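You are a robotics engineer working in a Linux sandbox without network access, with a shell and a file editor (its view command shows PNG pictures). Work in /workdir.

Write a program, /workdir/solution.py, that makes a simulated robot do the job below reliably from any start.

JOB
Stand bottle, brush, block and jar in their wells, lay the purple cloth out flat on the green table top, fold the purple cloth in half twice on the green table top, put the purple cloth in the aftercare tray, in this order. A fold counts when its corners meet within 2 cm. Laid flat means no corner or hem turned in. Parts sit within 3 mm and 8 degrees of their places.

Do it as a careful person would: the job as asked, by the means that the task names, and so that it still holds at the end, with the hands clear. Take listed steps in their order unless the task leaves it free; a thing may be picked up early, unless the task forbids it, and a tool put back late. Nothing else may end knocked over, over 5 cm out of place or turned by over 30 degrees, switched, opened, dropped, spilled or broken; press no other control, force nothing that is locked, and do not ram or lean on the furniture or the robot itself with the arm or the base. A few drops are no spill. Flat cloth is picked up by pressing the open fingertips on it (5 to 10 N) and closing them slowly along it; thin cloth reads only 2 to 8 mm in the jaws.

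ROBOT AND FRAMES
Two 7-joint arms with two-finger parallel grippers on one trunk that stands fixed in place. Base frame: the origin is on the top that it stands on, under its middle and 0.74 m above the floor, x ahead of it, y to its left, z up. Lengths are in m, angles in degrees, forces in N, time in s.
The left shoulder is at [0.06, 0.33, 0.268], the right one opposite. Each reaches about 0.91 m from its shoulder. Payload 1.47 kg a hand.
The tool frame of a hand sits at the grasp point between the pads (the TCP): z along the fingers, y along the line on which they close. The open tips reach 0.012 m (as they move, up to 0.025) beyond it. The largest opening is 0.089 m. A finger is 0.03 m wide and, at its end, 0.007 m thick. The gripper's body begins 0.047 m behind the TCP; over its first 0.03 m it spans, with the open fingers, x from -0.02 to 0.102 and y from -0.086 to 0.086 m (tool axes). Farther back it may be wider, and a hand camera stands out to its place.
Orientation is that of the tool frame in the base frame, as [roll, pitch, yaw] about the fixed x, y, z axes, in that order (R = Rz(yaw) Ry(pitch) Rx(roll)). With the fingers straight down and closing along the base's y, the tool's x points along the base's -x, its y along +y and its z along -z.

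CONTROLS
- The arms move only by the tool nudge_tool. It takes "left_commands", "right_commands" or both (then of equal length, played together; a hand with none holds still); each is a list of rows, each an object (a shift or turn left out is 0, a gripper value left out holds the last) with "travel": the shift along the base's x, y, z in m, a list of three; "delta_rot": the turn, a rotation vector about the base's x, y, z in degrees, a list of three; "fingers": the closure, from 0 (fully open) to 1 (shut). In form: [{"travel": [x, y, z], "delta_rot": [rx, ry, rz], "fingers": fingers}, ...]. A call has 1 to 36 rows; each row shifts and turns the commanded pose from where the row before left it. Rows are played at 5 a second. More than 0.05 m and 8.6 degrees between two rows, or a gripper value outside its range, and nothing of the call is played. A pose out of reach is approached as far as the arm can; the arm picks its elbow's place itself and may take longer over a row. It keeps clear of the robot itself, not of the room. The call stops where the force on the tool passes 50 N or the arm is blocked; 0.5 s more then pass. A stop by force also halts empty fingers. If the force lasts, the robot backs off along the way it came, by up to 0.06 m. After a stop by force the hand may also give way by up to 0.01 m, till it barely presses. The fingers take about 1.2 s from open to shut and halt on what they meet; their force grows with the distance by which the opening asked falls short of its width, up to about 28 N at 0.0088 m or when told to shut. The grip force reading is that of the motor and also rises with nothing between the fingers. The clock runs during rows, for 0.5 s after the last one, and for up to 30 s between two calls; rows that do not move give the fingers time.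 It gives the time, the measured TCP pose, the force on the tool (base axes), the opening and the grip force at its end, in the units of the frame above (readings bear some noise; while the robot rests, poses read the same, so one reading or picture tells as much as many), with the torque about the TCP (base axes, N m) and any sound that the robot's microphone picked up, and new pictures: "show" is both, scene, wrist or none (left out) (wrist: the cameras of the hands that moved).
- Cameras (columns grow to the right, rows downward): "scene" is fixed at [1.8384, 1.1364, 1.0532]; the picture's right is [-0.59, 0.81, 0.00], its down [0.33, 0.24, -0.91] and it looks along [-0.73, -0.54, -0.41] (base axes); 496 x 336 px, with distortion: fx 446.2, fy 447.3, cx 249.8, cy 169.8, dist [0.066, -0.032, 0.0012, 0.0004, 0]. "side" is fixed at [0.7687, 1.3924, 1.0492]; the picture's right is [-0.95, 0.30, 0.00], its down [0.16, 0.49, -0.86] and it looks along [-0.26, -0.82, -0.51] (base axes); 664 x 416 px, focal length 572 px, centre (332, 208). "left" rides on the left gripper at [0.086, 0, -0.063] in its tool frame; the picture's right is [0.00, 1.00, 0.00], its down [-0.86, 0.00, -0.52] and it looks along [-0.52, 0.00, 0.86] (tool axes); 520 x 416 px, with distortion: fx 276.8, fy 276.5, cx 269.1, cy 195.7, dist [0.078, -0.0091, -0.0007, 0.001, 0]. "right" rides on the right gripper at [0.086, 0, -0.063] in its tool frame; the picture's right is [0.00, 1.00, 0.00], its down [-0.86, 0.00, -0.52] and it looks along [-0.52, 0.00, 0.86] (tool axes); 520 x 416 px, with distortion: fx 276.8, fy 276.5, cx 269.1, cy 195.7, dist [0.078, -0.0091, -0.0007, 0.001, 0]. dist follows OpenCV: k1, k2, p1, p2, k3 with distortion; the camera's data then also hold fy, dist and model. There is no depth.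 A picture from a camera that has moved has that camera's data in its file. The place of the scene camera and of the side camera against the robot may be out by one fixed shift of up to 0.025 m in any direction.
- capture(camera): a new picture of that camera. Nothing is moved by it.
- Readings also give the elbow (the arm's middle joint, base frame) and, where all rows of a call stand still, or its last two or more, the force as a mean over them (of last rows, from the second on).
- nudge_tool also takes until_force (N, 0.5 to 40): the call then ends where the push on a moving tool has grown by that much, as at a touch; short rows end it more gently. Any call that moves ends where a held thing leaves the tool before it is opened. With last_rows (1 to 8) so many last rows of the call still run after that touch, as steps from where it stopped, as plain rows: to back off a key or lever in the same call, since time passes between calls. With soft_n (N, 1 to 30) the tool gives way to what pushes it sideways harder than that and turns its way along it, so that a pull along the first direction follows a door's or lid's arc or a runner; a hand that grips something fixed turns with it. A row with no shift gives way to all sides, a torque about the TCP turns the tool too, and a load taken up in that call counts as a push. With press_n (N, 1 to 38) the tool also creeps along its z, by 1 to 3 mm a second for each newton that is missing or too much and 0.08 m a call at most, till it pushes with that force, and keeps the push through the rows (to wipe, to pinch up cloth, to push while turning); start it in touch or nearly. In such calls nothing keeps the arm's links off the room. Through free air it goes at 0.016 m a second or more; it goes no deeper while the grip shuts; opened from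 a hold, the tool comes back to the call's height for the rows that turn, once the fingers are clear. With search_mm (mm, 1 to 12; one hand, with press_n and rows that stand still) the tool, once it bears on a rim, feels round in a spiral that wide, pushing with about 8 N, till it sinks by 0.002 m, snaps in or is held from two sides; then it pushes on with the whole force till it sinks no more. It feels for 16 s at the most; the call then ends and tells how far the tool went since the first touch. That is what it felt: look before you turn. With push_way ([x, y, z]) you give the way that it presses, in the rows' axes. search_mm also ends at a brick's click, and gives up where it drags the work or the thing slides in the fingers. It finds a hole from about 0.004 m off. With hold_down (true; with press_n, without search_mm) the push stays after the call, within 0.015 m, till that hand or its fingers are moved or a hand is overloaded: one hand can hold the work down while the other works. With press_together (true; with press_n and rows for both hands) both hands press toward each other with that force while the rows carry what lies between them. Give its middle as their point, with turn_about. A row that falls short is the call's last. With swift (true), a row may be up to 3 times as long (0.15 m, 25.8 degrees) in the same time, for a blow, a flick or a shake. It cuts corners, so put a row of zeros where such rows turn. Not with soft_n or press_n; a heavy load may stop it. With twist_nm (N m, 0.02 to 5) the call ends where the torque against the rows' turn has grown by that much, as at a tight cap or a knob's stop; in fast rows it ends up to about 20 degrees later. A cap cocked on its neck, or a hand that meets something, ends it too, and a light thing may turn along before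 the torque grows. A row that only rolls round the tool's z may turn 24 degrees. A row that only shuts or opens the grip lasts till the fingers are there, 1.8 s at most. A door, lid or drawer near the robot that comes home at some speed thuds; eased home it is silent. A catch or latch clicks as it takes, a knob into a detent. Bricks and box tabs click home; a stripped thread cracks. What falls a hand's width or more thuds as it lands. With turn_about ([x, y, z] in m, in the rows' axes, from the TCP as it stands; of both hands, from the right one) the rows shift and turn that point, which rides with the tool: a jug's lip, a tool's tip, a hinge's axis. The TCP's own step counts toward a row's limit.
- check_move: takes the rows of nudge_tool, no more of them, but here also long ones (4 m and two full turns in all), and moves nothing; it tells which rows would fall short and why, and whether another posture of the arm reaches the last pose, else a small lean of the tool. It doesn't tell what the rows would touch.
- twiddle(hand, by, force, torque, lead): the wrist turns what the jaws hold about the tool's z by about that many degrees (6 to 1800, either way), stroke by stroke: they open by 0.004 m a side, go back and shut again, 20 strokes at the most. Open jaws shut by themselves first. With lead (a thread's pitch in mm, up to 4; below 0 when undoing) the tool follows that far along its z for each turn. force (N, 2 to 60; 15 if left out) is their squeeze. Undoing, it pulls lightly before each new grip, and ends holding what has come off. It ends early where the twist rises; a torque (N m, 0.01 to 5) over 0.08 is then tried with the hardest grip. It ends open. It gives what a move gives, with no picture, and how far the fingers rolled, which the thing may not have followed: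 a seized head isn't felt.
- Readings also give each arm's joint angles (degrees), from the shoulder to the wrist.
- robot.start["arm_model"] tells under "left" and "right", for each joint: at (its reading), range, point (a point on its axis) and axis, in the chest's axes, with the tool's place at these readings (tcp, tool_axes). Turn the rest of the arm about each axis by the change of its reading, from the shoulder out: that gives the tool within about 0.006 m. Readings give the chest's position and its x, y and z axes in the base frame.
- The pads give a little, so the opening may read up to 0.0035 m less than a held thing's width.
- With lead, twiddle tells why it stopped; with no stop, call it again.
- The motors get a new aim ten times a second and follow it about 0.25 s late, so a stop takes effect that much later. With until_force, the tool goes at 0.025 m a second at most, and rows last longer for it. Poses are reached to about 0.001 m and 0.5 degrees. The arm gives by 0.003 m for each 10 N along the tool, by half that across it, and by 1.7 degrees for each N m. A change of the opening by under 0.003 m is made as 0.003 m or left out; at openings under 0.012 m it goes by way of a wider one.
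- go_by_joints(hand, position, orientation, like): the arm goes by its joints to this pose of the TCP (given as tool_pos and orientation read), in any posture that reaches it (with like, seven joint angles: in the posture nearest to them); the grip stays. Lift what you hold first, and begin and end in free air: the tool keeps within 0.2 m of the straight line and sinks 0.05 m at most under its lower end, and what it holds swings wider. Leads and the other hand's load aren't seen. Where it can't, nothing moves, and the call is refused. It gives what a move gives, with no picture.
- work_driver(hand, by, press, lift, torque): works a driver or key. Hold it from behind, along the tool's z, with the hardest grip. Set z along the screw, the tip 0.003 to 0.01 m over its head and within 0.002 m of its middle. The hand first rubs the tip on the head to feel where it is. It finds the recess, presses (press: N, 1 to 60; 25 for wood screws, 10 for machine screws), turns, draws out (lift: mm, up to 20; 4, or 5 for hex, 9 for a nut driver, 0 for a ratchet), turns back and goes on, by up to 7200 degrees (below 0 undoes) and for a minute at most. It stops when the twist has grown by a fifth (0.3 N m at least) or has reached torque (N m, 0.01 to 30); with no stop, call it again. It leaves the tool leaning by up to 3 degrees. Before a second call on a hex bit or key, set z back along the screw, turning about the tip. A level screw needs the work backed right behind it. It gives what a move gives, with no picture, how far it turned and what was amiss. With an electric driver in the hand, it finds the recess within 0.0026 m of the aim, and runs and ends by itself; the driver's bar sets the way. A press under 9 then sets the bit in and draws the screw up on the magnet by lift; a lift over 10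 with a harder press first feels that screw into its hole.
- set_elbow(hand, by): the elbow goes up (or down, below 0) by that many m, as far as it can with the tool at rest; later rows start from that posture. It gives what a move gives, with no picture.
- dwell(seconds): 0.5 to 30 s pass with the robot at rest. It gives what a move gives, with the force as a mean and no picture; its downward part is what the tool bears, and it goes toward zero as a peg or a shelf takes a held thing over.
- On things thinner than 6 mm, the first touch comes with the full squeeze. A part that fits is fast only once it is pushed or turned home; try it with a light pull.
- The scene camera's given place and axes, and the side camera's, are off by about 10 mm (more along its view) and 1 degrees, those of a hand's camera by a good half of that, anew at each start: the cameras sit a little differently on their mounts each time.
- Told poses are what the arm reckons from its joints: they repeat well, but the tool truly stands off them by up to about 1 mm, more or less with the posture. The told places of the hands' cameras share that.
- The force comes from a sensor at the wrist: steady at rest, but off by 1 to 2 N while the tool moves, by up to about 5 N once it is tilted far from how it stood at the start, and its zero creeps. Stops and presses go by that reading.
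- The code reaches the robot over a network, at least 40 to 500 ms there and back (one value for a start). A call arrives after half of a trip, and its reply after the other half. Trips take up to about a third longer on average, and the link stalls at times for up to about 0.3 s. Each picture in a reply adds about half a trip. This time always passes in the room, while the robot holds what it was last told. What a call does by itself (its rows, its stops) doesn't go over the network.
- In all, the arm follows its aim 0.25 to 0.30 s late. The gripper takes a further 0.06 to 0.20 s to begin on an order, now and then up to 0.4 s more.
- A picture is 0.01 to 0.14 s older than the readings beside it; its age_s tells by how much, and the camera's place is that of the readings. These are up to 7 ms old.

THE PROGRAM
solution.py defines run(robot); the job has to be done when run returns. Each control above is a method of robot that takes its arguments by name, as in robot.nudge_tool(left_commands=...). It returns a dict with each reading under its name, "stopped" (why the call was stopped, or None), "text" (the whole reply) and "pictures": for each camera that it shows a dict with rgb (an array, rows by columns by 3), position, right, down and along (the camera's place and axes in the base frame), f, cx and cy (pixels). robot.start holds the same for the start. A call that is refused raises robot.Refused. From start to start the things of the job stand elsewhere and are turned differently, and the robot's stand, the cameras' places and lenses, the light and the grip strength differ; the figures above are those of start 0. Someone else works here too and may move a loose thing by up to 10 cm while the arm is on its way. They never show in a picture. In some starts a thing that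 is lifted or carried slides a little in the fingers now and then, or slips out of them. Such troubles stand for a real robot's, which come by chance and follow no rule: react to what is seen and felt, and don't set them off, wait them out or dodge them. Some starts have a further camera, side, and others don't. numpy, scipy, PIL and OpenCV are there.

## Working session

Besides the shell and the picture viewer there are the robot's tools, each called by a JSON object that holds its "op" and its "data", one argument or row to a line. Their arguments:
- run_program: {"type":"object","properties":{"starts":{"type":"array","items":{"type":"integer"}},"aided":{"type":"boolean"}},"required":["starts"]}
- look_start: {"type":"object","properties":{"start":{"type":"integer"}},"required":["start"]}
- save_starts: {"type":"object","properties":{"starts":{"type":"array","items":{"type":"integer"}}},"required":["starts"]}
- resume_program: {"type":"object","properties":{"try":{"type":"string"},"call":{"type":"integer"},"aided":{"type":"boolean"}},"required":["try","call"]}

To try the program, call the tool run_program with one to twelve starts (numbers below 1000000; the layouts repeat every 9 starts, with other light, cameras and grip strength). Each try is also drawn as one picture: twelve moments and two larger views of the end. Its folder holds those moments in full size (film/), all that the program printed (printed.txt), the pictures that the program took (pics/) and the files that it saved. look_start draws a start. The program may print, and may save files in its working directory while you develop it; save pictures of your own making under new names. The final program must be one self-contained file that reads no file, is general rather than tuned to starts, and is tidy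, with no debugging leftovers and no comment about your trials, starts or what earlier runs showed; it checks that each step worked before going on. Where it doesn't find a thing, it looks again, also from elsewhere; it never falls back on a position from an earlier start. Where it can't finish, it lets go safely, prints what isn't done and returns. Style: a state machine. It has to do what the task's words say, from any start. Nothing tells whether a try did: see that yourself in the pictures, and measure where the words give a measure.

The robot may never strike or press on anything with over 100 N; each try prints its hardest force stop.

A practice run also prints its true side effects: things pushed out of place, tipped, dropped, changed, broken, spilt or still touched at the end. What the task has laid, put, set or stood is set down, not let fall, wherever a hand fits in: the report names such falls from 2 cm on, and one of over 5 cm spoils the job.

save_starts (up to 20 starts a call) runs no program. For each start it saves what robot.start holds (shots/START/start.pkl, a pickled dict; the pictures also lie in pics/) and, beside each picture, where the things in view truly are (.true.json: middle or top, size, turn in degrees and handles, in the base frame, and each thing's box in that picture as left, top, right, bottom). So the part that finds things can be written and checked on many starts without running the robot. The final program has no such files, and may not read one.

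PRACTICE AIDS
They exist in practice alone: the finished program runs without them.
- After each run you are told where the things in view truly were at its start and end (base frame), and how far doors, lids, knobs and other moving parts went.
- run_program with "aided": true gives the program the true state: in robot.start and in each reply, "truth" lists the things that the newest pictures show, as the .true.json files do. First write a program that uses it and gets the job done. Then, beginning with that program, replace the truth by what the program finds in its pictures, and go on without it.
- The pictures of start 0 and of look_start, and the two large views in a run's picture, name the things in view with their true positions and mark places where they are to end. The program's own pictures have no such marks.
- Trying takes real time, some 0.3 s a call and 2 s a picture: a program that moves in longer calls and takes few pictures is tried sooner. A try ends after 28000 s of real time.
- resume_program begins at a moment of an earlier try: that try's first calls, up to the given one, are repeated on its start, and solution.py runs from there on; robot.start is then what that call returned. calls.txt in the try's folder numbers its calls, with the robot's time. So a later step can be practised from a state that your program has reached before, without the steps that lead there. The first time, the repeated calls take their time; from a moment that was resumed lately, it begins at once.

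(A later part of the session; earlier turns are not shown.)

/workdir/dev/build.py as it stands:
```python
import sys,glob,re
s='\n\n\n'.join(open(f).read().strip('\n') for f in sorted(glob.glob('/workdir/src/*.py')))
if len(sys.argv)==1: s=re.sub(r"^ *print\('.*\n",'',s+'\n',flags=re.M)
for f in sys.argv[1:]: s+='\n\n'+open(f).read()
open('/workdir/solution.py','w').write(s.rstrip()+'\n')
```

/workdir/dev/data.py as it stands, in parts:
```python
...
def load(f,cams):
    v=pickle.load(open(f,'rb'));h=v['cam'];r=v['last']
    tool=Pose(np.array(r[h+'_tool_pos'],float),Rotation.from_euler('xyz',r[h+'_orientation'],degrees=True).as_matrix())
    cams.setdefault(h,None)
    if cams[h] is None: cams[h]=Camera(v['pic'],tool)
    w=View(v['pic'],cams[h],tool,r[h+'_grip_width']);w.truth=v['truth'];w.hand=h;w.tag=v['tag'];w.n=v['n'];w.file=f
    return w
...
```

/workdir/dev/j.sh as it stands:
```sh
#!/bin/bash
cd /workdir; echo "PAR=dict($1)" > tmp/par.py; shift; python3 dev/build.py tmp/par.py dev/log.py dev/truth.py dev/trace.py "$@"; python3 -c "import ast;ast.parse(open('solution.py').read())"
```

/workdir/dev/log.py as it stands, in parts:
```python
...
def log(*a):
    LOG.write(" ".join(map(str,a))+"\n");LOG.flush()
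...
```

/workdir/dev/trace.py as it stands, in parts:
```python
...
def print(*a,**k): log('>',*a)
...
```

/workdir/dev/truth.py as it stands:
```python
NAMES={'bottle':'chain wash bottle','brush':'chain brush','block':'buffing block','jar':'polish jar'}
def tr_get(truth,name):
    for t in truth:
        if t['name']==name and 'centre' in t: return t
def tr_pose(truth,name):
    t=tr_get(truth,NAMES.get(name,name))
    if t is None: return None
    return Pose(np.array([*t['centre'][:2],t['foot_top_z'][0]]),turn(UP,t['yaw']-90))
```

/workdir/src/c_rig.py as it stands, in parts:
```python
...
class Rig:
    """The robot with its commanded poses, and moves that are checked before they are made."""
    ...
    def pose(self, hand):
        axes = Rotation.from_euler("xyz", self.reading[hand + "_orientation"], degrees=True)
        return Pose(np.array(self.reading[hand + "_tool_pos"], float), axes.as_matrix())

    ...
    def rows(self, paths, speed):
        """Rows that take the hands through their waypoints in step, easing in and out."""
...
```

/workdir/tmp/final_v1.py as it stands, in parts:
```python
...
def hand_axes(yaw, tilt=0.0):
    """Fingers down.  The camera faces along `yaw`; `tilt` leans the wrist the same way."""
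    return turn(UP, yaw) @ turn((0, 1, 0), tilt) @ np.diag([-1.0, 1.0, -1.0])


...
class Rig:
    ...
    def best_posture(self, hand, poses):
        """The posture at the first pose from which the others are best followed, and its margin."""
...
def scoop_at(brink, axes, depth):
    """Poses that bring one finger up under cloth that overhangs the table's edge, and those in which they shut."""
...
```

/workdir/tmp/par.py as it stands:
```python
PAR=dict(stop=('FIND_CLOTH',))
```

```bash
cd /workdir; cat src/h_cloth.py src/l_scene.py
```

```text
# ---------------------------------------------------------------- the cloth's outline

CLOTH_SIDE = 0.277
# Its outline in a picture, where the corners look rounded: flat, folded once and folded twice.
FLAT_SIZE, STRIP_SIZE, PACKET_SIZE = (0.273, 0.273), (0.277, 0.135), (0.135, 0.135)


@dataclass(frozen=True, eq=False)
class Patch:
    """The cloth as one picture shows it."""
    outline: np.ndarray  # on the table, counterclockwise, 2 mm a point
    cut: np.ndarray  # the points where it runs out of sight

    @staticmethod
    def seen_in(view, z=0.002):
        purple = cv2.morphologyEx((view.labels == PURPLE).astype(np.uint8), cv2.MORPH_OPEN, np.ones((3, 3)))
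        mask = cv2.dilate(purple, np.ones((5, 5))) & (view.tint[..., 1] > 0.22)
        mask = cv2.resize(cv2.GaussianBlur(mask * 255.0, (0, 0), 0.7), None, fx=2, fy=2) > 110
        contours = cv2.findContours(mask.astype(np.uint8), cv2.RETR_EXTERNAL, cv2.CHAIN_APPROX_NONE)[0]
        for contour in sorted(contours, key=cv2.contourArea, reverse=True)[:3]:
            pixels = contour[:, 0] / 2 - 0.25
            ring = view.on_plane(np.vstack([pixels, pixels[:1]]), z) * (1, 1, 0)
            area = cv2.contourArea(ring[:, :2].astype(np.float32), oriented=True)
            if abs(area) > 0.003 and over_table(ring).mean() > 0.3:
                near = pixels[:, None] + block_points((-4, 4), (-4, 4), (0,))[:, :2]
                cut = ring[:-1][(view.label_at(near) == HIDDEN).any(1)]
                ring = ndimage.gaussian_filter1d(ring[::int(np.sign(area))], 1.5, axis=0, mode="wrap")
                run = np.r_[0, np.cumsum(np.linalg.norm(np.diff(ring, axis=0), axis=1))]
                outline = np.stack([np.interp(np.arange(0, run[-1], 0.002), run, axis) for axis in ring.T], 1)
                return Patch(outline, cut)
        return None

    @property
    def area(self):
        return cv2.contourArea(self.outline[:, :2].astype(np.float32))

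    @property
    def middle(self):
        return (self.outline.min(0) + self.outline.max(0)) / 2

    @property
    def angle(self):
        return wrap(cv2.minAreaRect(self.outline[:, :2].astype(np.float32))[2], 90)

    @property
    def near_side(self):
        """The middle of the near side of the tightest rectangle round it, facing the far one."""
        R = turn(UP, self.angle)
        low, high = (self.outline @ R).min(0), (self.outline @ R).max(0)
        return Pose(R @ (low[0], (low[1] + high[1]) / 2, 0), R)

    @property
    def far_side(self):
        """The middle of its far side, with the axes of near_side."""
        near = self.near_side
        local = near.local(self.outline)
        middle = local[(np.abs(local[:, 1]) < 0.03) & (local[:, 0] > local[:, 0].mean())]
        return near @ Pose(np.array([np.median(middle[:, 0]), 0, 0]), np.eye(3))

    @property
    def corners(self):
        """The outermost points toward the near right, far right, far left and near left."""
        diagonals = np.array([heading(self.angle + k) for k in (-135, -45, 45, 135)])
        return self.outline[(self.outline @ diagonals.T).argmax(0)]

    @property
    def sides(self):
        """The lengths of the right, far, left and near side."""
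        return np.linalg.norm(np.roll(self.corners, -1, 0) - self.corners, axis=1)

    def covers(self, points):
        """How far inside the outline each point lies."""
        ring = self.outline[:, :2].astype(np.float32)
        return np.array([cv2.pointPolygonTest(ring, (float(x), float(y)), True) for x, y, _ in points])

    def onto(self, point):
        """The point if it lies on the cloth, else the nearest one that lies well on it."""
        steps = np.arange(-0.05, 0.051, 0.0025)
        points = point + block_points(steps, steps, (0,))
        costs = np.linalg.norm(points - point, axis=1) + 3 * np.maximum(0.009 - self.covers(points), 0)
        return point if self.covers([point])[0] > 0.002 else points[costs.argmin()]

    def off_middle(self, pose):
        """How far to the left of the pose the middle between the side hems lies, or None if they don't both show."""
        local = pose.local(self.outline)
        band = local[np.abs(local[:, 0]) < 0.012, 1]
        print('band', band.size and (band.min(), band.max()))
        return (band.min() + band.max()) / 2 if band.size and abs(np.ptp(band) - CLOTH_SIDE) < 0.012 else None

    def is_rectangle(self, length, width, tolerance):
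        """Whether it is an even rectangle of that length along x and that width, with all its corners."""
        corners = self.corners
        diagonals = np.linalg.norm(corners[:2] - corners[2:], axis=1)
        quad = cv2.contourArea(corners[:, :2].astype(np.float32))
        return (np.abs(self.sides - (length, width, length, width)).max() < tolerance
                and np.abs(diagonals - np.hypot(length, width)).max() < 1.3 * tolerance
                and abs(self.area - quad) < tolerance * (length + width) / 2)

    def hems(self, facing):
        """Pairs of corners with a whole side of the cloth between them, as (flaw, corner, corner).

        The flaw is the smaller, the cleaner a side is and the more it looks along `facing`.
        Going from the first corner to the second, the cloth lies on the right.
        """
        ring = self.outline
        back, ahead = unit(np.roll(ring, 10, 0) - ring), unit(np.roll(ring, -10, 0) - ring)
        sharp = np.sum(back * ahead, 1) - 2 * (np.cross(ahead, back)[:, 2] < 0)
        tips = np.flatnonzero((sharp == ndimage.maximum_filter1d(sharp, 17, mode="wrap")) & (sharp > -0.65))
        found = []
        for i, j in itertools.permutations(tips, 2):
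            edge = np.roll(ring, -i, 0)[:(j - i) % len(ring) + 1]
            length, inward = np.linalg.norm(ring[j] - ring[i]), np.cross(UP, unit(ring[j] - ring[i]))
            flaw = (abs(length - CLOTH_SIDE) + 0.5 * np.abs((edge - ring[i]) @ inward).max()
                    + 0.015 * (abs(sharp[i]) + abs(sharp[j])) + 0.008 * (1 + inward @ facing))
            if flaw < 0.09 and 0.17 < length < CLOTH_SIDE + 0.015:
                found.append((flaw, ring[j], ring[i]))
        print('hems', [(round(f, 3), a[:2].round(3).tolist(), b[:2].round(3).tolist()) for f, a, b in sorted(found, key=rating)[:3]])
        return sorted(found, key=rating)[:3]


class TableEdge:
    """The middle of the table's far edge, which runs along the y axis of its pose."""

    @staticmethod
    def outline(view, pose):
        strip = rectangle(0.05, 0.21, 0)[[0, 1, 3, 2]] - (0.05, 0, 0)
        return samples_within(visible_samples(view, pose, strip, (1, 1, 1), PURPLE), (-0.001, -0.2, -1), (1, 0.2, 1))
# ---------------------------------------------------------------- what stands where

class Scene:
    """Where the trays and the parts were last seen."""

    def __init__(self):
        self.tray = self.board = None
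        self.edge = TABLE_X[1]
        self.loose = {}
        self.seated = set()

    def parts(self):
        return {**self.loose, **{part: part.seat(self.tray) for part in self.seated}}

    def obstacles(self, but=None):
        boxes = Tray.boxes(self.tray) if self.tray else []
        boxes += [Box(self.board, WoodenTray.size)] if self.board else []
        return boxes + [part.box(pose) for part, pose in self.parts().items() if part is not but]

    def in_compartment(self, points, play):
        return np.abs(self.tray.local(points)[:, :2] - (Tray.compartment_x, 0)).max() < 0.092 + play

    def clear_of_parts(self, views, but=None, also=()):
        bodies = [pose.apply(part.corners) for part, pose in self.parts().items() if part is not but]
        return [view.without(bodies + list(also)) for view in views]

    def of_held(self, view, part):
        """The view as it shows a part in the hand: only parts that stand before it hide it."""
        def away(pose):
            return np.linalg.norm((pose.p - view.pose.p)[:2])

        return view.between_fingers().without([pose.apply(other.corners) for other, pose in self.parts().items()
                                               if other is not part and away(pose) < away(view.tool)])

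    def update_tray(self, views, also=()):
        """Refit the aftercare tray, or find it anew; say whether it was seen."""
        clear = self.clear_of_parts(views, also=also)
        fit = fit_outline(clear, Tray, self.tray, reaches=(10, 6, 3, 2))
        at_any_depth = fit_outline(clear, Tray, fit.pose, (0.002, 0.002, 0.002, 0, 0, 1), (3, 2))
        if not (max(fit.support, at_any_depth.support) > 0.6 and fit.count > 50):
            pose, match = Tray.search(views)
            fit = match > 0.5 and fit_outline(views, Tray, pose, reaches=(12, 8, 5, 3, 2))
            if not (fit and fit.support > 0.6 and fit.count > 120):
                return False
        self.tray = fit.pose
        return True

    def update_board(self, views):
        pose, match = WoodenTray.search(views)
        fit = match > 0.7 and fit_outline(views, WoodenTray, pose, reaches=(10, 6, 3, 2))
        if fit and fit.support > 0.75 and fit.count > 80:
            self.board = fit.pose

    def update_edge(self, views):
        fit = fit_outline(views, TableEdge, Pose(np.array([self.edge, -0.13, 0]), np.eye(3)),
                          (0.01, 0, 0, 0, 0, 0), (16, 8, 4, 2))
        print('edge', fit.support, fit.count, fit.pose.p[0])
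        if fit.support > 0.7 and fit.count > 25:
            self.edge = fit.pose.p[0]

    def sits_in_well(self, views, part):
        """Whether the views show the part standing on the floor of its well."""
        seat, proud = part.seat(self.tray), Tray.insert_top
        fit = fit_outline(views, Portion(part, low=(-1, -1, proud)), seat, (0.002, 0.002, 0.003, 0, 0, 2), (4, 3, 2))
        match = part.skin.above(proud).match(views, seat.p[None], seat.R[None], unseen=0.5)[0]
        print('sits', part.name, round(fit.support, 2), round(match, 2), (fit.pose.p - seat.p).round(4))
        convincing = part in self.seated or match > 0.65 or match + fit.support > 1.3
        in_place = (np.abs(fit.pose.p - seat.p) < (0.005, 0.005, 0.011)).all()
        return convincing and in_place and min(match, fit.support) > 0.4

    def find_part(self, views, part):
        """Look for a loose part where it was, standing, lying and leaning; note and return its pose."""
        others = [pose.apply(other.corners) for other, pose in self.parts().items() if other is not part]
        views = [view.without(others + [self.board.apply(WoodenTray.body)]) for view in views]

        def over(low, high, half):
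            middle, reach = ((low + high) / 2, 0), ((high - low) / 2, half)
            return lambda p: (np.abs(self.tray.local(p)[:, :2] - middle) < reach).all(1)

        floors = ((0.0, lambda p: over_table(p) & ~over(-0.115, 0.115, 0.085)(p)),
                  (Tray.floor, over(-0.065, 0.13, 0.1)), (Tray.insert_top, over(-0.145, -0.045, 0.11)))
        best = max(part.rated(views, self.loose.get(part), -0.1), part.search(views, *floors[0]), key=rating)
        if best[0] < 1.5:
            found = [part.search(views, *floor) for floor in floors[1:]]
            found += [part.search(views, *floor, lying=True) for floor in floors]
            best = max(best, *found, key=rating)
        if best[0] < 1.65 and len(views) > 1 and not (best[0] > 1.4 and stands(best[1])):
            merit, pose = part.search_leaning(views)
            if pose and min(box.distance(pose.apply(part.corners)).min() for box in self.obstacles(part)) < 0.01:
                best = max(best, (merit, pose), key=rating)
        print('found', part.name, best[0], best[1] and (part.middle(best[1]), best[1].R[:, 2]))
        if best[1]:
            self.loose[part] = best[1]
        return best[1]

    def update_wells(self, views):
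        self.seated = {part for part in PARTS if self.sits_in_well(views, part)}
        self.loose = {}

    def find_parts(self, views):
        """Find the loose parts, those of unique colour first; return the ones not seen."""
        self.loose = {}
        bottle, brush, block, jar = PARTS
        return [part for part in (bottle, block, jar, brush)
                if part not in self.seated and not self.find_part(views, part)]

    def well_in_view(self, view, part, held):
        """The part's seat, by the edges round its well, where the camera's errors are the held part's."""
        middle = np.array([Tray.wells_x, part.well_y, Tray.insert_top])
        views = self.clear_of_parts([view], also=[held.apply(part.corners)])
        near = Portion(Tray, middle - (0.04, 0.05, 0.01), middle + (0.04, 0.05, 0.002))
        fit = fit_outline(views, near, self.tray, (0.001, 0.001, 0, 0, 0, 0), (3, 2))
        print('well', round(fit.support, 2), fit.count, fit.pose.p - self.tray.p)
        return part.seat(fit.pose if fit.support > 0.6 else self.tray)


def pose_in_hand(view, part, expected):
    """The held part's pose in the tool frame, free to have slid or turned between the pads."""
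    def merit(fit):
        return fit.support + part.skin.match([view], fit.pose.p[None], fit.pose.R[None])[0] + 0.12 * (fit is fits[0])

    level, start = hand_axes(bearing(view.tool.R[:, 1]) - 90), view.tool @ expected
    guesses = [(0, (6, 4, 2))] + [(sunk, (12, 8, 5, 3, 2)) for sunk in (0.003, 0.009, 0.015)]
    fits = [fit_outline([view], part, start.raised(-sunk), (0.003, 0.0005, 0.006, 0.7, 4, 0), reaches, level)
            for sunk, reaches in guesses]
    print('in hand', [(round(fit.support, 2), round(float(merit(fit)), 2)) for fit in fits])
    best = max(fits, key=merit)
    return view.tool.inverse() @ best.pose if best.support > 0.58 else expected


def foot_in_view(view, part, expected):
    """The held part, shifted sideways till its foot lies on the picture's edges if they bear that out."""
    fit = fit_outline([view], Portion(part, high=(1, 1, 0.02)), expected,
                      (0.0015, 0.0015, 0, 0, 0, 0), (6, 4, 2))
    print('foot', round(fit.support, 2), fit.count, fit.pose.p - expected.p)
    return fit if fit.support > 0.6 else replace(fit, pose=expected)


def held_in_view(view, part, grasp, gripped):
    """The held part's pose: as it was gripped, unless the picture shows that it has slid since."""
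    slide = pose_in_hand(view, part, gripped) @ gripped.inverse()
    held = slide @ grasp.inverse()
    print('slide', held.p - grasp.inverse().p, held.turn_to(grasp.inverse()))
    still, slid = (foot_in_view(view, part, view.tool @ pose) for pose in (grasp.inverse(), held))
    sunk = still.pose.p[2] - slid.pose.p[2]
    return still.pose if sunk < 0.005 and still.support > max(0.6, slid.support - 0.05) else slid.pose
```

```bash
cd /workdir; tail -50 runs/116_start1002/calls.txt | cut -c1-150; ls runs/116_start1002; python3 dev/st.py 114 
```

```text
173 359.1 s nudge_tool
174 360.3 s nudge_tool
175 362.1 s nudge_tool
176 363.9 s nudge_tool
177 366.7 s nudge_tool
178 366.8 s capture
179 370.1 s go_by_joints
180 371.1 s nudge_tool
181 374.4 s go_by_joints
182 375.4 s nudge_tool
183 378.6 s nudge_tool
184 381.6 s nudge_tool
185 384.3 s nudge_tool
186 386.9 s nudge_tool
187 391.7 s nudge_tool
188 393.6 s nudge_tool
189 396.6 s nudge_tool
190 400.3 s nudge_tool
191 404.1 s nudge_tool
192 404.1 s capture
193 407.0 s nudge_tool
194 409.0 s nudge_tool
195 411.2 s nudge_tool
196 412.4 s nudge_tool
197 417.2 s nudge_tool
198 419.0 s nudge_tool
199 421.8 s nudge_tool
200 421.9 s capture
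201 424.6 s nudge_tool
202 426.9 s nudge_tool
203 429.0 s nudge_tool
204 430.2 s nudge_tool
205 431.8 s nudge_tool
206 433.7 s nudge_tool
207 436.4 s nudge_tool
208 436.5 s capture
209 440.0 s go_by_joints
210 441.0 s nudge_tool
211 443.4 s nudge_tool
212 446.5 s nudge_tool
213 449.1 s nudge_tool
214 451.7 s nudge_tool
215 459.5 s nudge_tool
216 462.6 s nudge_tool
217 464.0 s nudge_tool
218 466.8 s nudge_tool
219 472.9 s nudge_tool
220 472.9 s capture
221 475.1 s nudge_tool
222 475.1 s capture
calls.txt
film
film.png
pics
printed.txt
solution.py
114_start140  strip   1,  1,-2   3, -1,-6 | pk   4,  2,-2  -5,  2, 2   7, -2, 3 12 | tray   3,  3,-2  -2,  2, 2   7, -1, 3  9
114_start142  strip   3,  3,-4   2,  1,-5 | pk   4,  5,-3  -8, 12, 1   0,  9, 3 14 | tray   2,  6,-3  -6, 10, 1   3,  8, 2 11
114_start143  strip   1,  4,-6   4,  0,-6 | pk   4,  5,-3  -5,  7, 0   4,  4, 3  9 | tray   3,  4,-3  -3,  7, 0   5,  4, 3  9
114_start144  strip   0,  1,-1   2, -1,-4 | pk   1,  2,-2  -2,  3, 3  10, -2, 4 13 | tray   5,  3,-2  -1,  3, 2  14, -5, 2 17
114_start145  strip   2,  1,-6   2,  0,-5 | pk   3,  4,-3  -6,  4, 2   5, -1, 3 12 | tray   3,  4,-3  -3,  4, 2   5,  1, 3  8
114_start146  strip   1,  4,-3   2, -1,-6 | pk   3,  4,-2  -2, -3, 2   9, -7, 3 13 | tray   2,  4,-2  -2, -3, 2   8, -5, 3 11
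114_start147  strip   0,  4,-3   2, -1,-6 | pk   2,  3,-2  -2,  5, 2   6,  2, 3  8 | tray   5,  2,-2  -2,  5, 2   6,  3, 3  8
114_start148  strip   0,  5,-2   0,  1,-2 | pk   4,  5,-3  -4,  6, 1   7,  3, 5 12 | tray   4,  4,-2  -2,  6, 2   7,  2, 4 10
114_start149  strip   3,  0,-2   3,  1,-4 | pk   3,  1,-2  -1, -1, 1   5, -3, 3  6 | tray   2,  2,-2  -2, -1, 1   4, -2, 3  6
114_start150  strip   0,  4,-3   3, -2,-6 | pk   3,  5,-2  -3,  1, 2   7, -3, 3 10 | tray   0,  6,-2  -2,  1, 2   7, -2, 3 11
114_start151  strip   3,  3,-4   4, -1,-6 | pk   4,  3,-3  -6,  5, 1   2,  2, 3 10 | tray   3,  5,-2  -4,  6, 2   4,  4, 3  8
114_start152  strip   3, -1,-6   3,  1,-4 | pk   2,  2,-3  -9,  8, 0  -1,  5, 3 12 | tray   1,  3,-3  -5,  9, 1   3,  7, 3 10
median [ 1.   3.  -3.   2.5 -0.5 -5.5  3.   3.5 -2.5 -4.5  4.5  1.5  5.5  0.5  3.   3.   4.  -2.  -2.   4.5  2.   5.5  1.5  3. ]
sd     [1.3 1.8 1.7 1.  1.  1.2 1.  1.4 0.5 2.4 3.9 0.9 3.2 4.2 0.6 1.4 1.3 0.5 1.4 3.7 0.6 2.9 4.1 0.5]
```

```bash
cd /workdir; python3 dev/top.py 116_start1002:6 116_start1009:6 116_start1004:6
```

```text
(no output)
```

View /workdir/tmp/m.png

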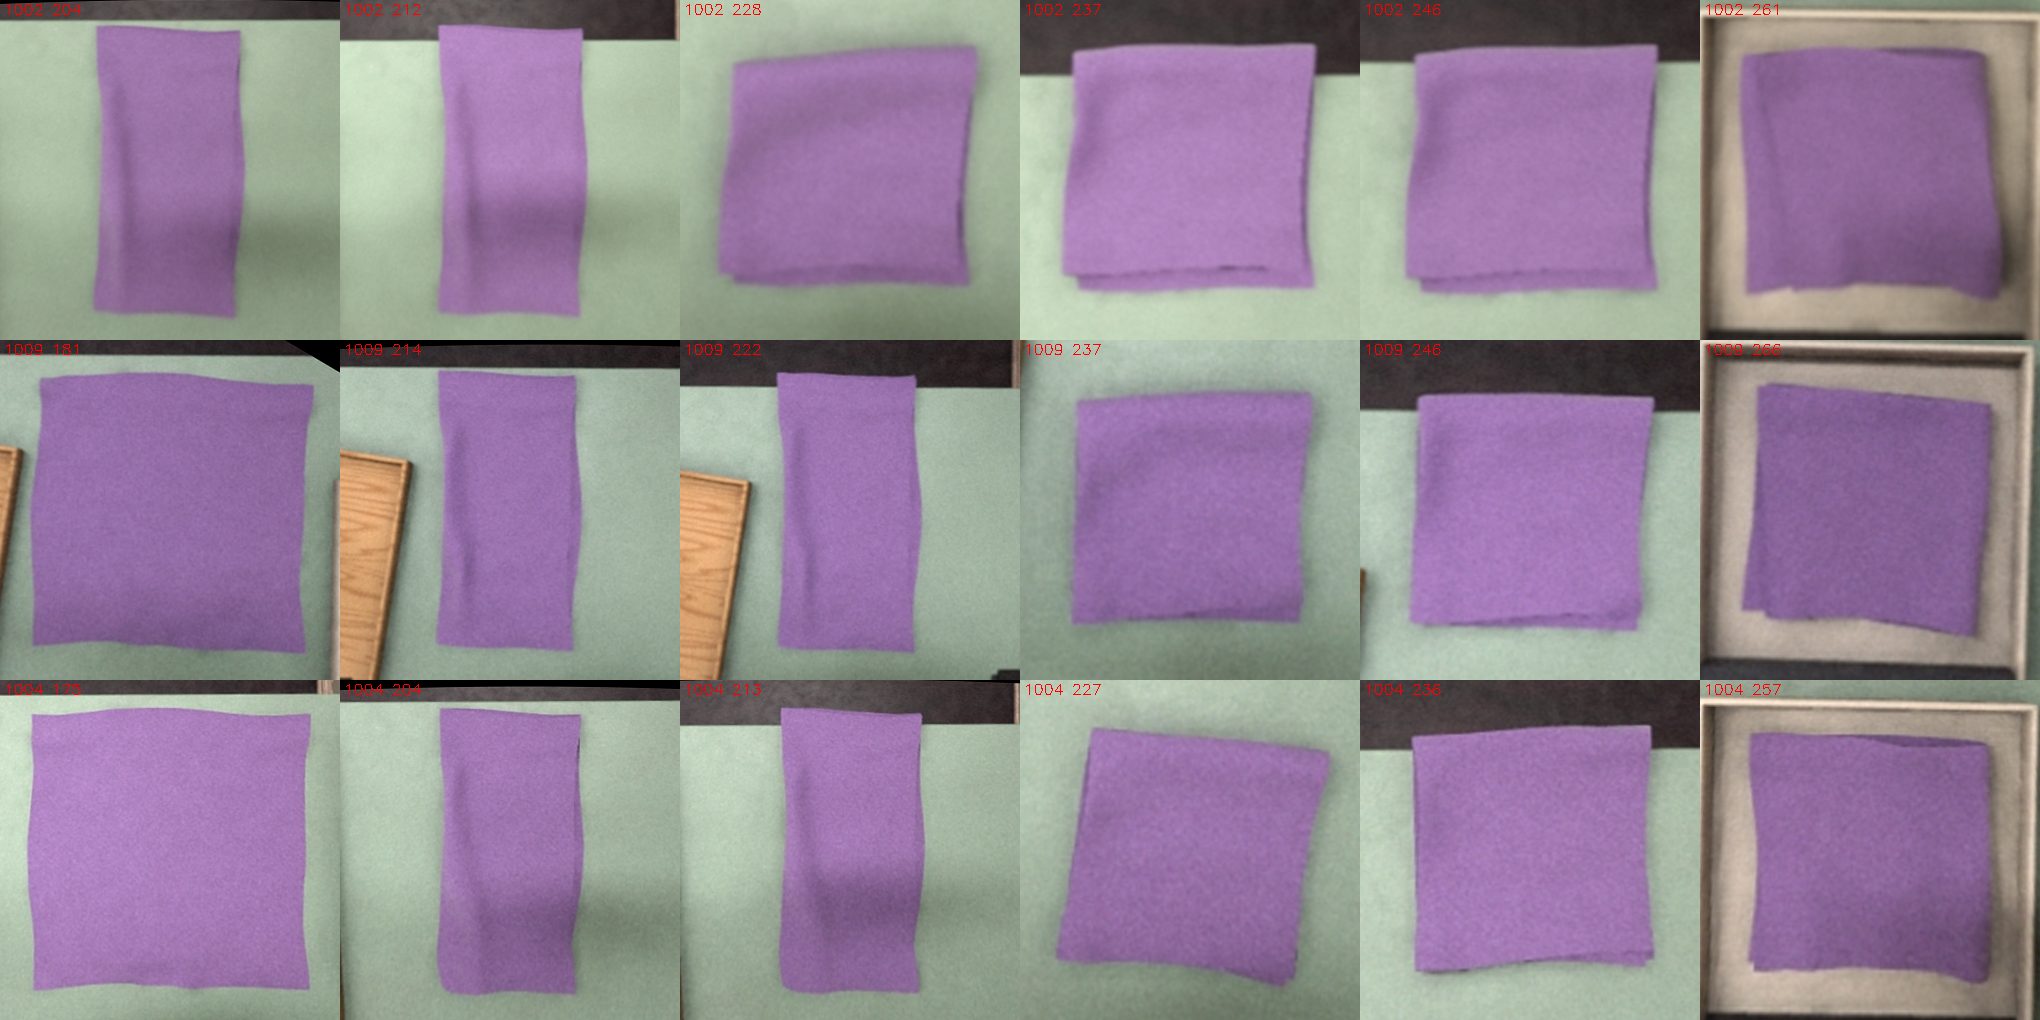

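```bash
cd /workdir; cat > dev/chop.py <<'E'
_play2=_play
def play(self,rows,**o):
    if self.robot.tag not in PAR.get('chop',()) or min(self.pose(h).p[2] for h in rows)>0.11: return _play2(self,rows,**o)
    n=max(map(len,rows.values()));k=PAR.get('k',5);r=None
    for a in range(0,n,k):
        r=_play2(self,{h:(v+[{}]*n)[a:min(a+k,n)] for h,v in rows.items()},**o)
        for h in PAR.get('cams',('right',)): self.robot.capture(camera=h)
        c=self.robot.truth and tr_get(self.robot.truth,'purple cloth')
        if c: log('  corners',(np.array(c['own_corners'])*1000).round().astype(int).tolist())
        if r: break
    return r
Rig.play=play
E
dev/j.sh "folds=2,chop=('STOW_CLOTH',),k=4,cams=('right','scene')" dev/chop.py
```

```text
(no output)
```

{"op": "resume_program", "data": {
  "try": "116_start1002",
  "call": 208,
  "aided": true
}}

```text
start 1002: the program ran to its end; ended at 553 s after 108 calls; force stops 0; side effects: none; picture: runs/117_start1002/film.png
truly, at the start (base frame, m): aftercare tray middle [0.369, -0.384, 0.014], turned 89.0 degrees; chain wash bottle middle [0.346, -0.156, 0.04], turned 124.0 degrees; chain brush middle [0.2, -0.131, 0.038], turned 78.0 degrees; buffing block middle [0.333, -0.235, 0.03], turned 71.0 degrees; polish jar middle [0.481, -0.157, 0.021], turned 67.0 degrees; purple cloth middle [0.341, 0.231, 0.015], its own corners [[0.459, 0.182, 0.006], [0.465, 0.319, 0.023], [0.198, 0.301, 0.006], [0.205, 0.143, 0.007]], 60% lying open; green table top top [0.185, -0.073, 0.0], turned -90.0 degrees; aftercare tray top [0.401, -0.384, 0.004], turned -91.0 degrees; wooden tray middle [0.303, 0.222, 0.009], turned 91.0 degrees
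truly, at the end (base frame, m): aftercare tray middle [0.369, -0.385, 0.014], turned 89.0 degrees; chain wash bottle middle [0.276, -0.451, 0.044], turned 124.0 degrees; chain brush middle [0.276, -0.409, 0.042], turned 33.0 degrees; buffing block middle [0.278, -0.371, 0.034], turned 89.0 degrees; polish jar middle [0.278, -0.322, 0.025], turned 67.0 degrees; purple cloth middle [0.406, -0.383, 0.009], its own corners [[0.336, -0.306, 0.007], [0.344, -0.324, 0.008], [0.342, -0.331, 0.011], [0.34, -0.308, 0.005]], 29% lying open; green table top top [0.185, -0.073, 0.0], turned -90.0 degrees; aftercare tray top [0.401, -0.386, 0.004], turned -91.0 degrees; wooden tray middle [0.303, 0.222, 0.009], turned 91.0 degrees; battery pack middle [0.27, 0.468, 0.025], turned 90.0 degrees; red lead middle [0.385, 0.538, 0.003]; yellow lead middle [0.465, 0.538, 0.003]; lens stand middle [0.269, 0.57, 0.055], turned 90.0 degrees
```

```bash
cd /workdir; sed -n '/STATE STOW/,$p' runs/117_start1002/log.txt | grep -v capture | cut -c1-170 | sed 's/ q\[.*//' 
```

```text
STATE STOW_CLOTH 497.9 n 24
  #25 501s go_by  r p[0.5384, -0.0604, 0.1965] F[1.1, -0.4, 0.7] w0.0888
  #26 502s nudge  r p[0.5384, -0.0606, 0.1965] F[1.0, -0.1, 0.6] w0.0888
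  #27 505s nudge  r p[0.5454, -0.0614, 0.0548] F[1.3, -0.1, 1.6] w0.0888
  #28 506s nudge  r p[0.5458, -0.0612, 0.0275] F[1.2, 0.2, 1.1] w0.0888
  corners [[411, -134, 3], [420, -126, 4], [422, -127, 6], [412, -131, 1]]
  #31 508s nudge  r p[0.5396, -0.061, 0.0035] F[1.3, -0.2, 1.8] w0.0888
  corners [[411, -134, 3], [420, -126, 4], [422, -127, 6], [412, -131, 1]]
  #34 510s nudge  r p[0.5231, -0.0608, 0.004] F[1.1, -0.3, 1.5] w0.0888
  corners [[411, -134, 3], [420, -126, 4], [422, -127, 6], [412, -131, 1]]
  #37 511s nudge  r p[0.5206, -0.0611, 0.0204] F[1.4, 0.0, 1.3] w0.0888
  corners [[411, -134, 3], [420, -126, 4], [422, -127, 6], [412, -131, 1]]
  #40 513s nudge  r p[0.5149, -0.0608, 0.042] F[1.2, 0.0, 1.3] w0.0888
  corners [[411, -134, 3], [420, -126, 4], [422, -127, 6], [412, -131, 1]]
  #43 514s nudge  r p[0.5116, -0.0609, 0.0439] F[1.4, -0.1, 1.4] w0.0888
  corners [[411, -134, 3], [420, -126, 4], [422, -127, 6], [412, -131, 1]]
  #46 516s nudge  r p[0.5338, -0.061, 0.042] F[1.1, -0.5, 1.1] w0.0447
  corners [[408, -135, 3], [418, -126, 4], [420, -127, 6], [410, -131, 1]]
  #49 517s nudge  r p[0.5509, -0.0609, 0.0313] F[1.2, -0.1, 1.9] w0.0040
  corners [[408, -134, 3], [423, -126, 4], [431, -127, 7], [410, -131, 1]]
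  #52 518s nudge  r p[0.5509, -0.061, 0.0316] F[1.2, -0.3, 1.7] w0.0040
  corners [[408, -134, 3], [423, -126, 4], [431, -127, 7], [410, -131, 1]]
> scooped [0.004]
  #55 520s nudge  r p[0.5591, -0.09, 0.0421] F[1.3, 0.3, 1.6] w0.0040
  corners [[406, -116, 3], [423, -112, 4], [430, -116, 7], [409, -113, 1]]
  #58 522s nudge  r p[0.5383, -0.1251, 0.0428] F[0.6, 0.3, 0.9] w0.0036
  corners [[389, -94, 3], [407, -96, 4], [411, -102, 7], [393, -93, 1]]
  #61 524s nudge  r p[0.503, -0.15, 0.0442] F[0.8, 0.9, 0.8] w0.0036
  corners [[374, -68, 3], [389, -76, 4], [391, -84, 7], [377, -68, 1]]
  #64 525s nudge  r p[0.465, -0.172, 0.0441] F[0.5, 0.9, 0.8] w0.0036
  corners [[366, -56, 3], [378, -69, 4], [378, -76, 7], [369, -57, 1]]
  #67 527s nudge  r p[0.4258, -0.191, 0.0445] F[0.8, 1.0, 0.5] w0.0036
  corners [[354, -57, 3], [363, -72, 4], [361, -80, 7], [357, -59, 1]]
  #70 528s nudge  r p[0.4062, -0.2207, 0.0527] F[0.5, 0.8, 0.3] w0.0036
  corners [[340, -87, 3], [348, -103, 4], [346, -110, 7], [343, -89, 1]]
  #73 530s nudge  r p[0.4062, -0.261, 0.07] F[0.3, 0.9, 0.5] w0.0036
  corners [[337, -138, 3], [345, -154, 4], [343, -161, 7], [340, -140, 1]]
  #76 532s nudge  r p[0.4058, -0.3037, 0.0723] F[0.5, 1.1, 0.5] w0.0036
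  corners [[337, -181, 3], [345, -197, 4], [343, -204, 7], [339, -183, 1]]
  #79 533s nudge  r p[0.4053, -0.3468, 0.0743] F[0.0, 0.9, 0.1] w0.0036
  corners [[339, -221, 3], [346, -239, 5], [344, -246, 7], [342, -223, 1]]
  #82 535s nudge  r p[0.4052, -0.392, 0.0668] F[0.3, 0.4, 0.3] w0.0036
  corners [[334, -294, 38], [343, -298, 25], [340, -301, 20], [338, -292, 35]]
  #85 537s nudge  r p[0.4045, -0.427, 0.0509] F[0.3, 0.4, 0.5] w0.0036
  corners [[335, -300, 7], [344, -318, 8], [341, -325, 11], [339, -301, 5]]
  #88 538s nudge  r p[0.4048, -0.436, 0.0437] F[0.1, 0.4, 0.4] w0.0036
  corners [[336, -306, 7], [344, -325, 8], [342, -331, 11], [340, -308, 5]]
  #91 540s nudge  r p[0.4044, -0.4443, 0.0438] F[0.1, -0.1, 0.5] w0.0195
  corners [[336, -306, 7], [344, -324, 8], [342, -331, 11], [340, -308, 5]]
  #94 542s nudge  r p[0.4045, -0.4438, 0.0788] F[0.1, -0.2, 0.1] w0.0195
  corners [[336, -306, 7], [344, -324, 8], [342, -331, 11], [340, -308, 5]]
  #97 543s nudge  r p[0.4047, -0.4444, 0.12] F[0.1, 0.1, -0.1] w0.0195
  corners [[336, -306, 7], [344, -324, 8], [342, -331, 11], [340, -308, 5]]
  #100 545s nudge  r p[0.4045, -0.4436, 0.1439] F[0.5, -0.1, 0.0] w0.0195
  corners [[336, -306, 7], [344, -324, 8], [342, -331, 11], [340, -308, 5]]
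STATE CHECK_TRAY 544.6 n 102
  #103 550s nudge  r p[0.3611, -0.3935, 0.2378] F[0.2, -0.1, 0.1] w0.0888
> sits bottle 1.0 0.76 [0.0029 0.0007 0.0025]
> sits brush 1.0 0.9 [0.0012 0.0002 0.0017]
> sits block 0.88 0.7 [ 0.0013 -0.0002  0.0013]
> sits jar 0.74 0.95 [ 0.0003  0.001  -0.0016]
  #105 553s nudge  r p[0.438, -0.3838, 0.3202] F[0.2, 0.0, 0.1] w0.0888
> cloth [[0.3314, -0.4501], [0.4696, -0.4475], [0.4745, -0.3109], [0.3387, -0.3084]] [0.1382 0.1367 0.1358 0.1419] 0.261
> TRUE cloth [[336, -306, 7], [344, -324, 8], [342, -331, 11], [340, -308, 5]] dist [20, 26, 5, 8, 17, 24] {'lies_open': 0.29}
STATE FINISH 552.8 n 106
> The job is done.
```

```bash
cd /workdir; cat dev/prep.py; sed -n 1,205p src/b_arm.py | grep -n "def \|class " ; cat > tmp/roll.py <<'E'
import sys,pickle,numpy as np
exec(open('/workdir/tmp/final_v1.py').read())
class R: pass
r=R();r.start=pickle.load(open('/workdir/shots/0/start.pkl','rb'))
rig=Rig(r)
rig.reading=dict(rig.reading)
for y in (-0.03,-0.06,-0.1,-0.14):
  out=[]
  for roll in (32,38,44,50,56,62):
    best=[]
    for axes in (hand_axes(90),hand_axes(270),hand_axes(90,-15),hand_axes(90,15)):
        SCOOP_ROLL=roll
        come,shut=scoop_at(np.array([0.544,y,0]),axes,0.008)
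        best.append(round(rig.best_posture('right',come[1:]+shut)[1],3))
    out.append((roll,best))
  print(y,out)
E
python3 tmp/roll.py
```

```text
# prep.py RUN.. : what a resumed job needs (camera mounts, tints, trays) -> tmp/prep_START.pkl
exec(open('/workdir/dev/data.py').read())
for run in sys.argv[1:]:
    V=views_of(run,only=set(range(24)));out={}
    for hand,thing in (('left',WoodenTray),('right',Tray)):
        S=[v for v in V if v.hand==hand and v.tag=='SURVEY'][:2]
        p=calibrate_on(S,thing);out[hand]=(S[0].camera.mount,S[0].camera.tint,p.p,p.R,S[0].camera.seat.p,S[0].camera.seat.R)
    pickle.dump(out,open('/workdir/tmp/prep_%s.pkl'%run.split('start')[1],'wb'))
8:def tip_reach(opening):
13:def block_points(xs, ys, zs):
17:def finger_points(opening):
27:def housing_points(opening):
40:def hand_clearance(poses, opening, obstacles):
49:class Arm:
58:    def __init__(self, model, chest):
68:    def forward(self, q):
80:    def step(self, q, goal):
91:    def follow(self, q, poses):
101:    def postures(self, goal, count=120):
111:    def agility(self, q):
117:    def slack(self, q):
120:    def balls(self, q):
131:    def gap(self, q, other=None):
151:    def margin(self, q, other=None):
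158:    def air(self, q, other):
166:    def route(self, start, goal, other, rng, direct=True):
170:        def free(a, b):
197:    def hops(self, a, b):
-0.03 [(32, [0.028, 0.028, 0.026, -1.0]), (38, [0.002, 0.002, 0.021, -1.0]), (44, [-1.0, -1.0, 0.013, -1.0]), (50, [-1.0, -1.0, -1.0, -1.0]), (56, [-1.0, -1.0, -1.0, -1.0]), (62, [-1.0, -1.0, -1.0, -1.0])]
-0.06 [(32, [0.031, 0.031, 0.026, 0.012]), (38, [0.018, 0.018, 0.021, -1.0]), (44, [-1.0, -1.0, 0.013, -1.0]), (50, [-1.0, -1.0, -1.0, -1.0]), (56, [-1.0, -1.0, -1.0, -1.0]), (62, [-1.0, -1.0, -1.0, -1.0])]
-0.1 [(32, [0.031, 0.031, 0.026, 0.026]), (38, [0.025, 0.025, 0.021, 0.002]), (44, [0.003, 0.003, 0.013, -1.0]), (50, [-1.0, -1.0, 0.004, -1.0]), (56, [-1.0, -1.0, -1.0, -1.0]), (62, [-1.0, -1.0, -1.0, -1.0])]
-0.14 [(32, [0.031, 0.031, 0.026, 0.026]), (38, [0.025, 0.025, 0.021, 0.021]), (44, [0.017, 0.017, 0.013, -1.0]), (50, [-1.0, -1.0, 0.004, -1.0]), (56, [-1.0, -1.0, -1.0, -1.0]), (62, [-1.0, -1.0, -1.0, -1.0])]
```

```bash
cd /workdir; python3 - <<'E'
import cv2,glob,pickle,numpy as np
ims=[]
for n in (38,41,44,47,50,56,62,92):
    d=pickle.load(open('runs/117_start1002/v%03d_right.pkl'%n,'rb'));im=d['pic']['rgb'][...,::-1].copy()
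    cv2.putText(im,str(n),(5,20),0,0.7,(0,0,255),2);ims.append(im)
cv2.imwrite('tmp/m.png',np.vstack([np.hstack(ims[:4]),np.hstack(ims[4:])]))
E
```

```text
(no output)
```

View /workdir/tmp/m.png

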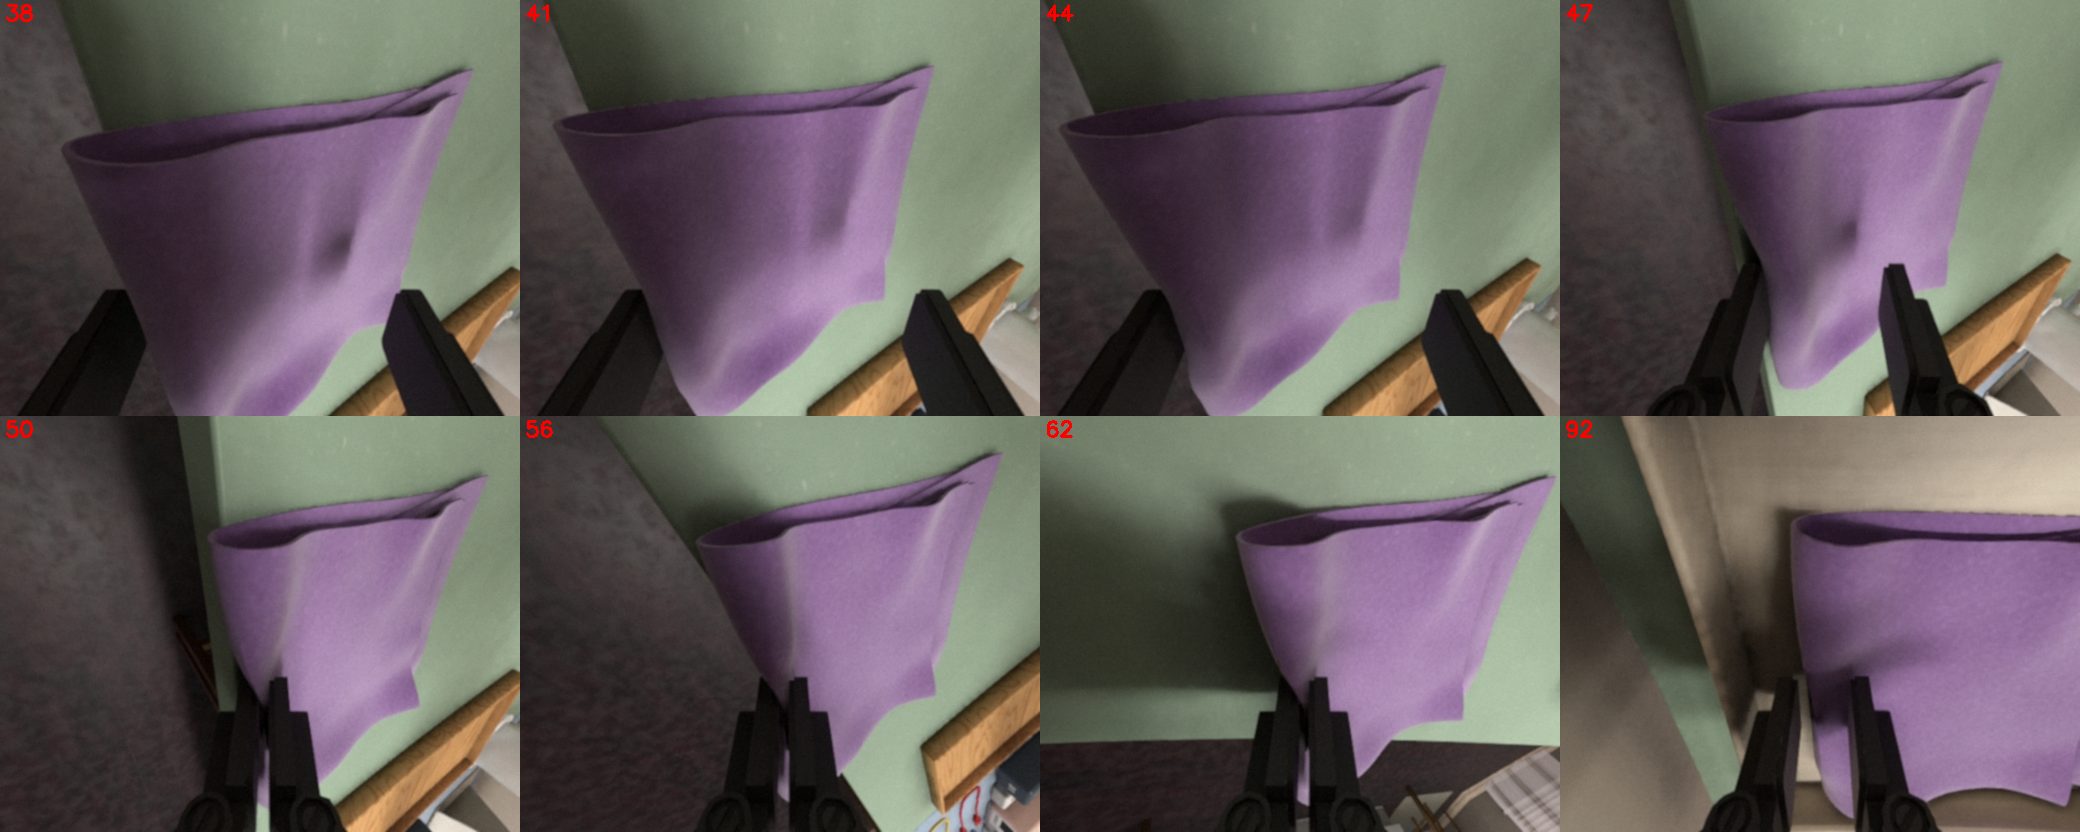

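```bash
cd /workdir; cat > dev/drag.py <<'E'
import sys,glob,re,numpy as np
np.set_printoptions(linewidth=200,precision=1,suppress=True)
R=[]
for r in sorted(glob.glob('/workdir/runs/*_start*')):
    n=int(r.split('/')[-1][:3])
    if n<int(sys.argv[1]): continue
    try: L=open(r+'/log.txt').read().split('\n')
    except: continue
    last=None;seen=None;edge=None;S={};seq=[];sc=None
    for l in L:
        if l.startswith('> TRUE cloth [['): last=np.array(eval(l[l.index('[['):l.index(']]')+2]),float)
        elif l.startswith('> cloth [['): seen=np.array(eval(l[l.index('[['):l.index(']]')+2]),float)
        elif l.startswith('> edge'): 
            w=l.split()
            if float(w[2])>0.7 and int(w[3])>25: edge=float(w[4])
        elif l.startswith('> scooped'): sc=l[10:]
        elif l.startswith('STATE') and last is not None:
            s=l.split()[1];S[s]=(last,seen,edge,list(seq));seq.append(s)
    if not all(k in S for k in('STOW_CLOTH','FINISH')) or seq.count('STOW_CLOTH')!=1 or 'FAULT' in ''.join(L): continue
    p,seen,edge,sq=S['STOW_CLOTH'];t=S['FINISH'][0]
    o=np.argsort(p[:,2]+0.01*p[:,0]);p,t=p[o],t[o]
    tt=(t-t[0])[:,[1,0,2]]*(-1,1,1);pp=p-p[0]
    sp=lambda c:np.linalg.norm(c[:,None]-c,axis=-1).max()
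    k=sq[::-1].index('FOLD_TWICE') if 'FOLD_TWICE' in sq else len(sq)
    R.append((tt[3,0]-pp[3,0],r.split('/')[-1].ljust(14),'table',pp[1:,0],'drag',(tt-pp)[1:,0],'over %.0f'%(1e3*(seen[1:3,0].mean()-edge)),'len %.0f'%(1e3*(seen[1:3,0].mean()-seen[[0,3],0].mean())),'true len %.0f'%(1e3*seen[1:3,0].mean()-p[0,0]),'shifts',sq[len(sq)-k:].count('SHIFT_CLOTH'),sc,'sp %.0f %.0f'%(sp(p),sp(t))))
for x in sorted(R,key=lambda x:x[0]): print(*x[1:])
E
python3 dev/drag.py 92
```

```text
114_start147   table [-2. -4.  4.] drag [-3. -3. -3.] over 11 len 140 true len 138 shifts 1 [0.0044] sp 9 9
099_start108   table [-3. -7.  2.] drag [-1. -1. -2.] over 11 len 139 true len 138 shifts 1 [0.0046] sp 11 12
099_start111   table [-2.  0.  5.] drag [ 0. -2. -1.] over 10 len 139 true len 138 shifts 1 [0.0044] sp 11 9
099_start113   table [-2. -5.  3.] drag [-1. -2. -1.] over 11 len 138 true len 138 shifts 1 [0.004] sp 9 10
112_start128   table [ 0. -2. 10.] drag [-2. -2. -1.] over 7 len 140 true len 138 shifts 1 [0.0035] sp 14 16
112_start132   table [ 0. -3.  2.] drag [-0.  0. -1.] over 9 len 137 true len 137 shifts 1 [0.0043] sp 9 9
112_start134   table [-5. -6.  2.] drag [ 1.  0. -1.] over 9 len 140 true len 139 shifts 1 [0.0039] sp 9 8
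099_start109   table [-5. -9.  2.] drag [1. 2. 0.] over 12 len 140 true len 135 shifts 1 [0.0043] sp 11 10
112_start129   table [-2. -8.  0.] drag [-1.  1. -0.] over 11 len 139 true len 137 shifts 1 [0.0039] sp 12 11
112_start138   table [-4. -7.  3.] drag [1. 2. 0.] over 12 len 142 true len 140 shifts 1 [0.0041] sp 11 9
114_start144   table [-1. -3.  9.] drag [-4. -3.  0.] over 8 len 140 true len 140 shifts 1 [0.0036] sp 13 17
114_start145   table [-3. -9.  2.] drag [0. 3. 0.] over 11 len 141 true len 136 shifts 1 [0.0041] sp 12 9
114_start146   table [-3. -5.  6.] drag [1. 1. 0.] over 11 len 143 true len 141 shifts 1 [0.0041] sp 13 12
114_start148   table [-4. -8.  3.] drag [0. 2. 0.] over 12 len 140 true len 137 shifts 1 [0.004] sp 12 10
114_start149   table [-3. -4.  2.] drag [1. 0. 0.] over 11 len 140 true len 139 shifts 1 [0.0043] sp 7 7
112_start135   table [-2. -8.  4.] drag [2. 3. 1.] over 12 len 142 true len 137 shifts 1 [0.004] sp 13 11
114_start140   table [-4. -9.  3.] drag [1. 4. 1.] over 12 len 142 true len 135 shifts 1 [0.0041] sp 13 10
099_start102   table [-1. -7.  1.] drag [0. 2. 2.] over 10 len 138 true len 134 shifts 1 [0.004] sp 9 9
099_start106   table [-4. -9.  1.] drag [1. 3. 2.] over 6 len 143 true len 137 shifts 2 [0.0032] sp 11 9
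112_start131   table [-5. -6.  4.] drag [2. 2. 2.] over 12 len 141 true len 140 shifts 1 [0.004] sp 11 11
112_start133   table [-5. -7. -2.] drag [0. 1. 2.] over 12 len 141 true len 134 shifts 1 [0.004] sp 8 7
114_start143   table [-9. -4.  0.] drag [3. 1. 2.] over 8 len 140 true len 136 shifts 2 [0.0038] sp 10 9
114_start150   table [-3. -6.  4.] drag [3. 4. 3.] over 11 len 142 true len 138 shifts 1 [0.004] sp 11 12
114_start151   table [ -4. -10.  -2.] drag [1. 3. 3.] over 13 len 143 true len 137 shifts 1 [0.004] sp 11 8
099_start103   table [-7. -4.  2.] drag [ 1. -1.  4.] over 13 len 140 true len 138 shifts 1 [0.004] sp 10 12
112_start130   table [ -5. -12.  -2.] drag [1. 6. 4.] over 12 len 139 true len 132 shifts 1 [0.0041] sp 14 9
099_start112   table [-2.  3. 10.] drag [1. 4. 5.] over 10 len 140 true len 142 shifts 1 [0.0116] sp 13 17
112_start137   table [ 5. -3. 10.] drag [-1.  3.  5.] over 11 len 143 true len 138 shifts 1 [0.0035] sp 14 17
114_start142   table [ -4. -12.  -4.] drag [2. 4. 5.] over 11 len 137 true len 133 shifts 1 [0.004] sp 14 12
114_start152   table [-11.  -2.  -3.] drag [5. 1. 5.] over 11 len 141 true len 132 shifts 1 [0.0039] sp 13 10
112_start139   table [ -4. -12.  -4.] drag [1. 5. 6.] over 12 len 143 true len 133 shifts 1 [0.0039] sp 13 9
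099_start115   table [ -7. -14.  -7.] drag [1. 5. 7.] over 14 len 139 true len 135 shifts 1 [0.0034] sp 15 10
112_start136   table [-13.  -4.  -5.] drag [7. 2. 8.] over 8 len 144 true len 135 shifts 2 [0.004] sp 13 9
117_start1002  table [-1.  8. 10.] drag [-1.  8. 13.] over 7 len 141 true len 141 shifts 0 [0.004] sp 13 26
099_start116   table [-2.  1.  2.] drag [-1. 17. 19.] over 12 len 138 true len 138 shifts 1 [0.0045] sp 7 29
```

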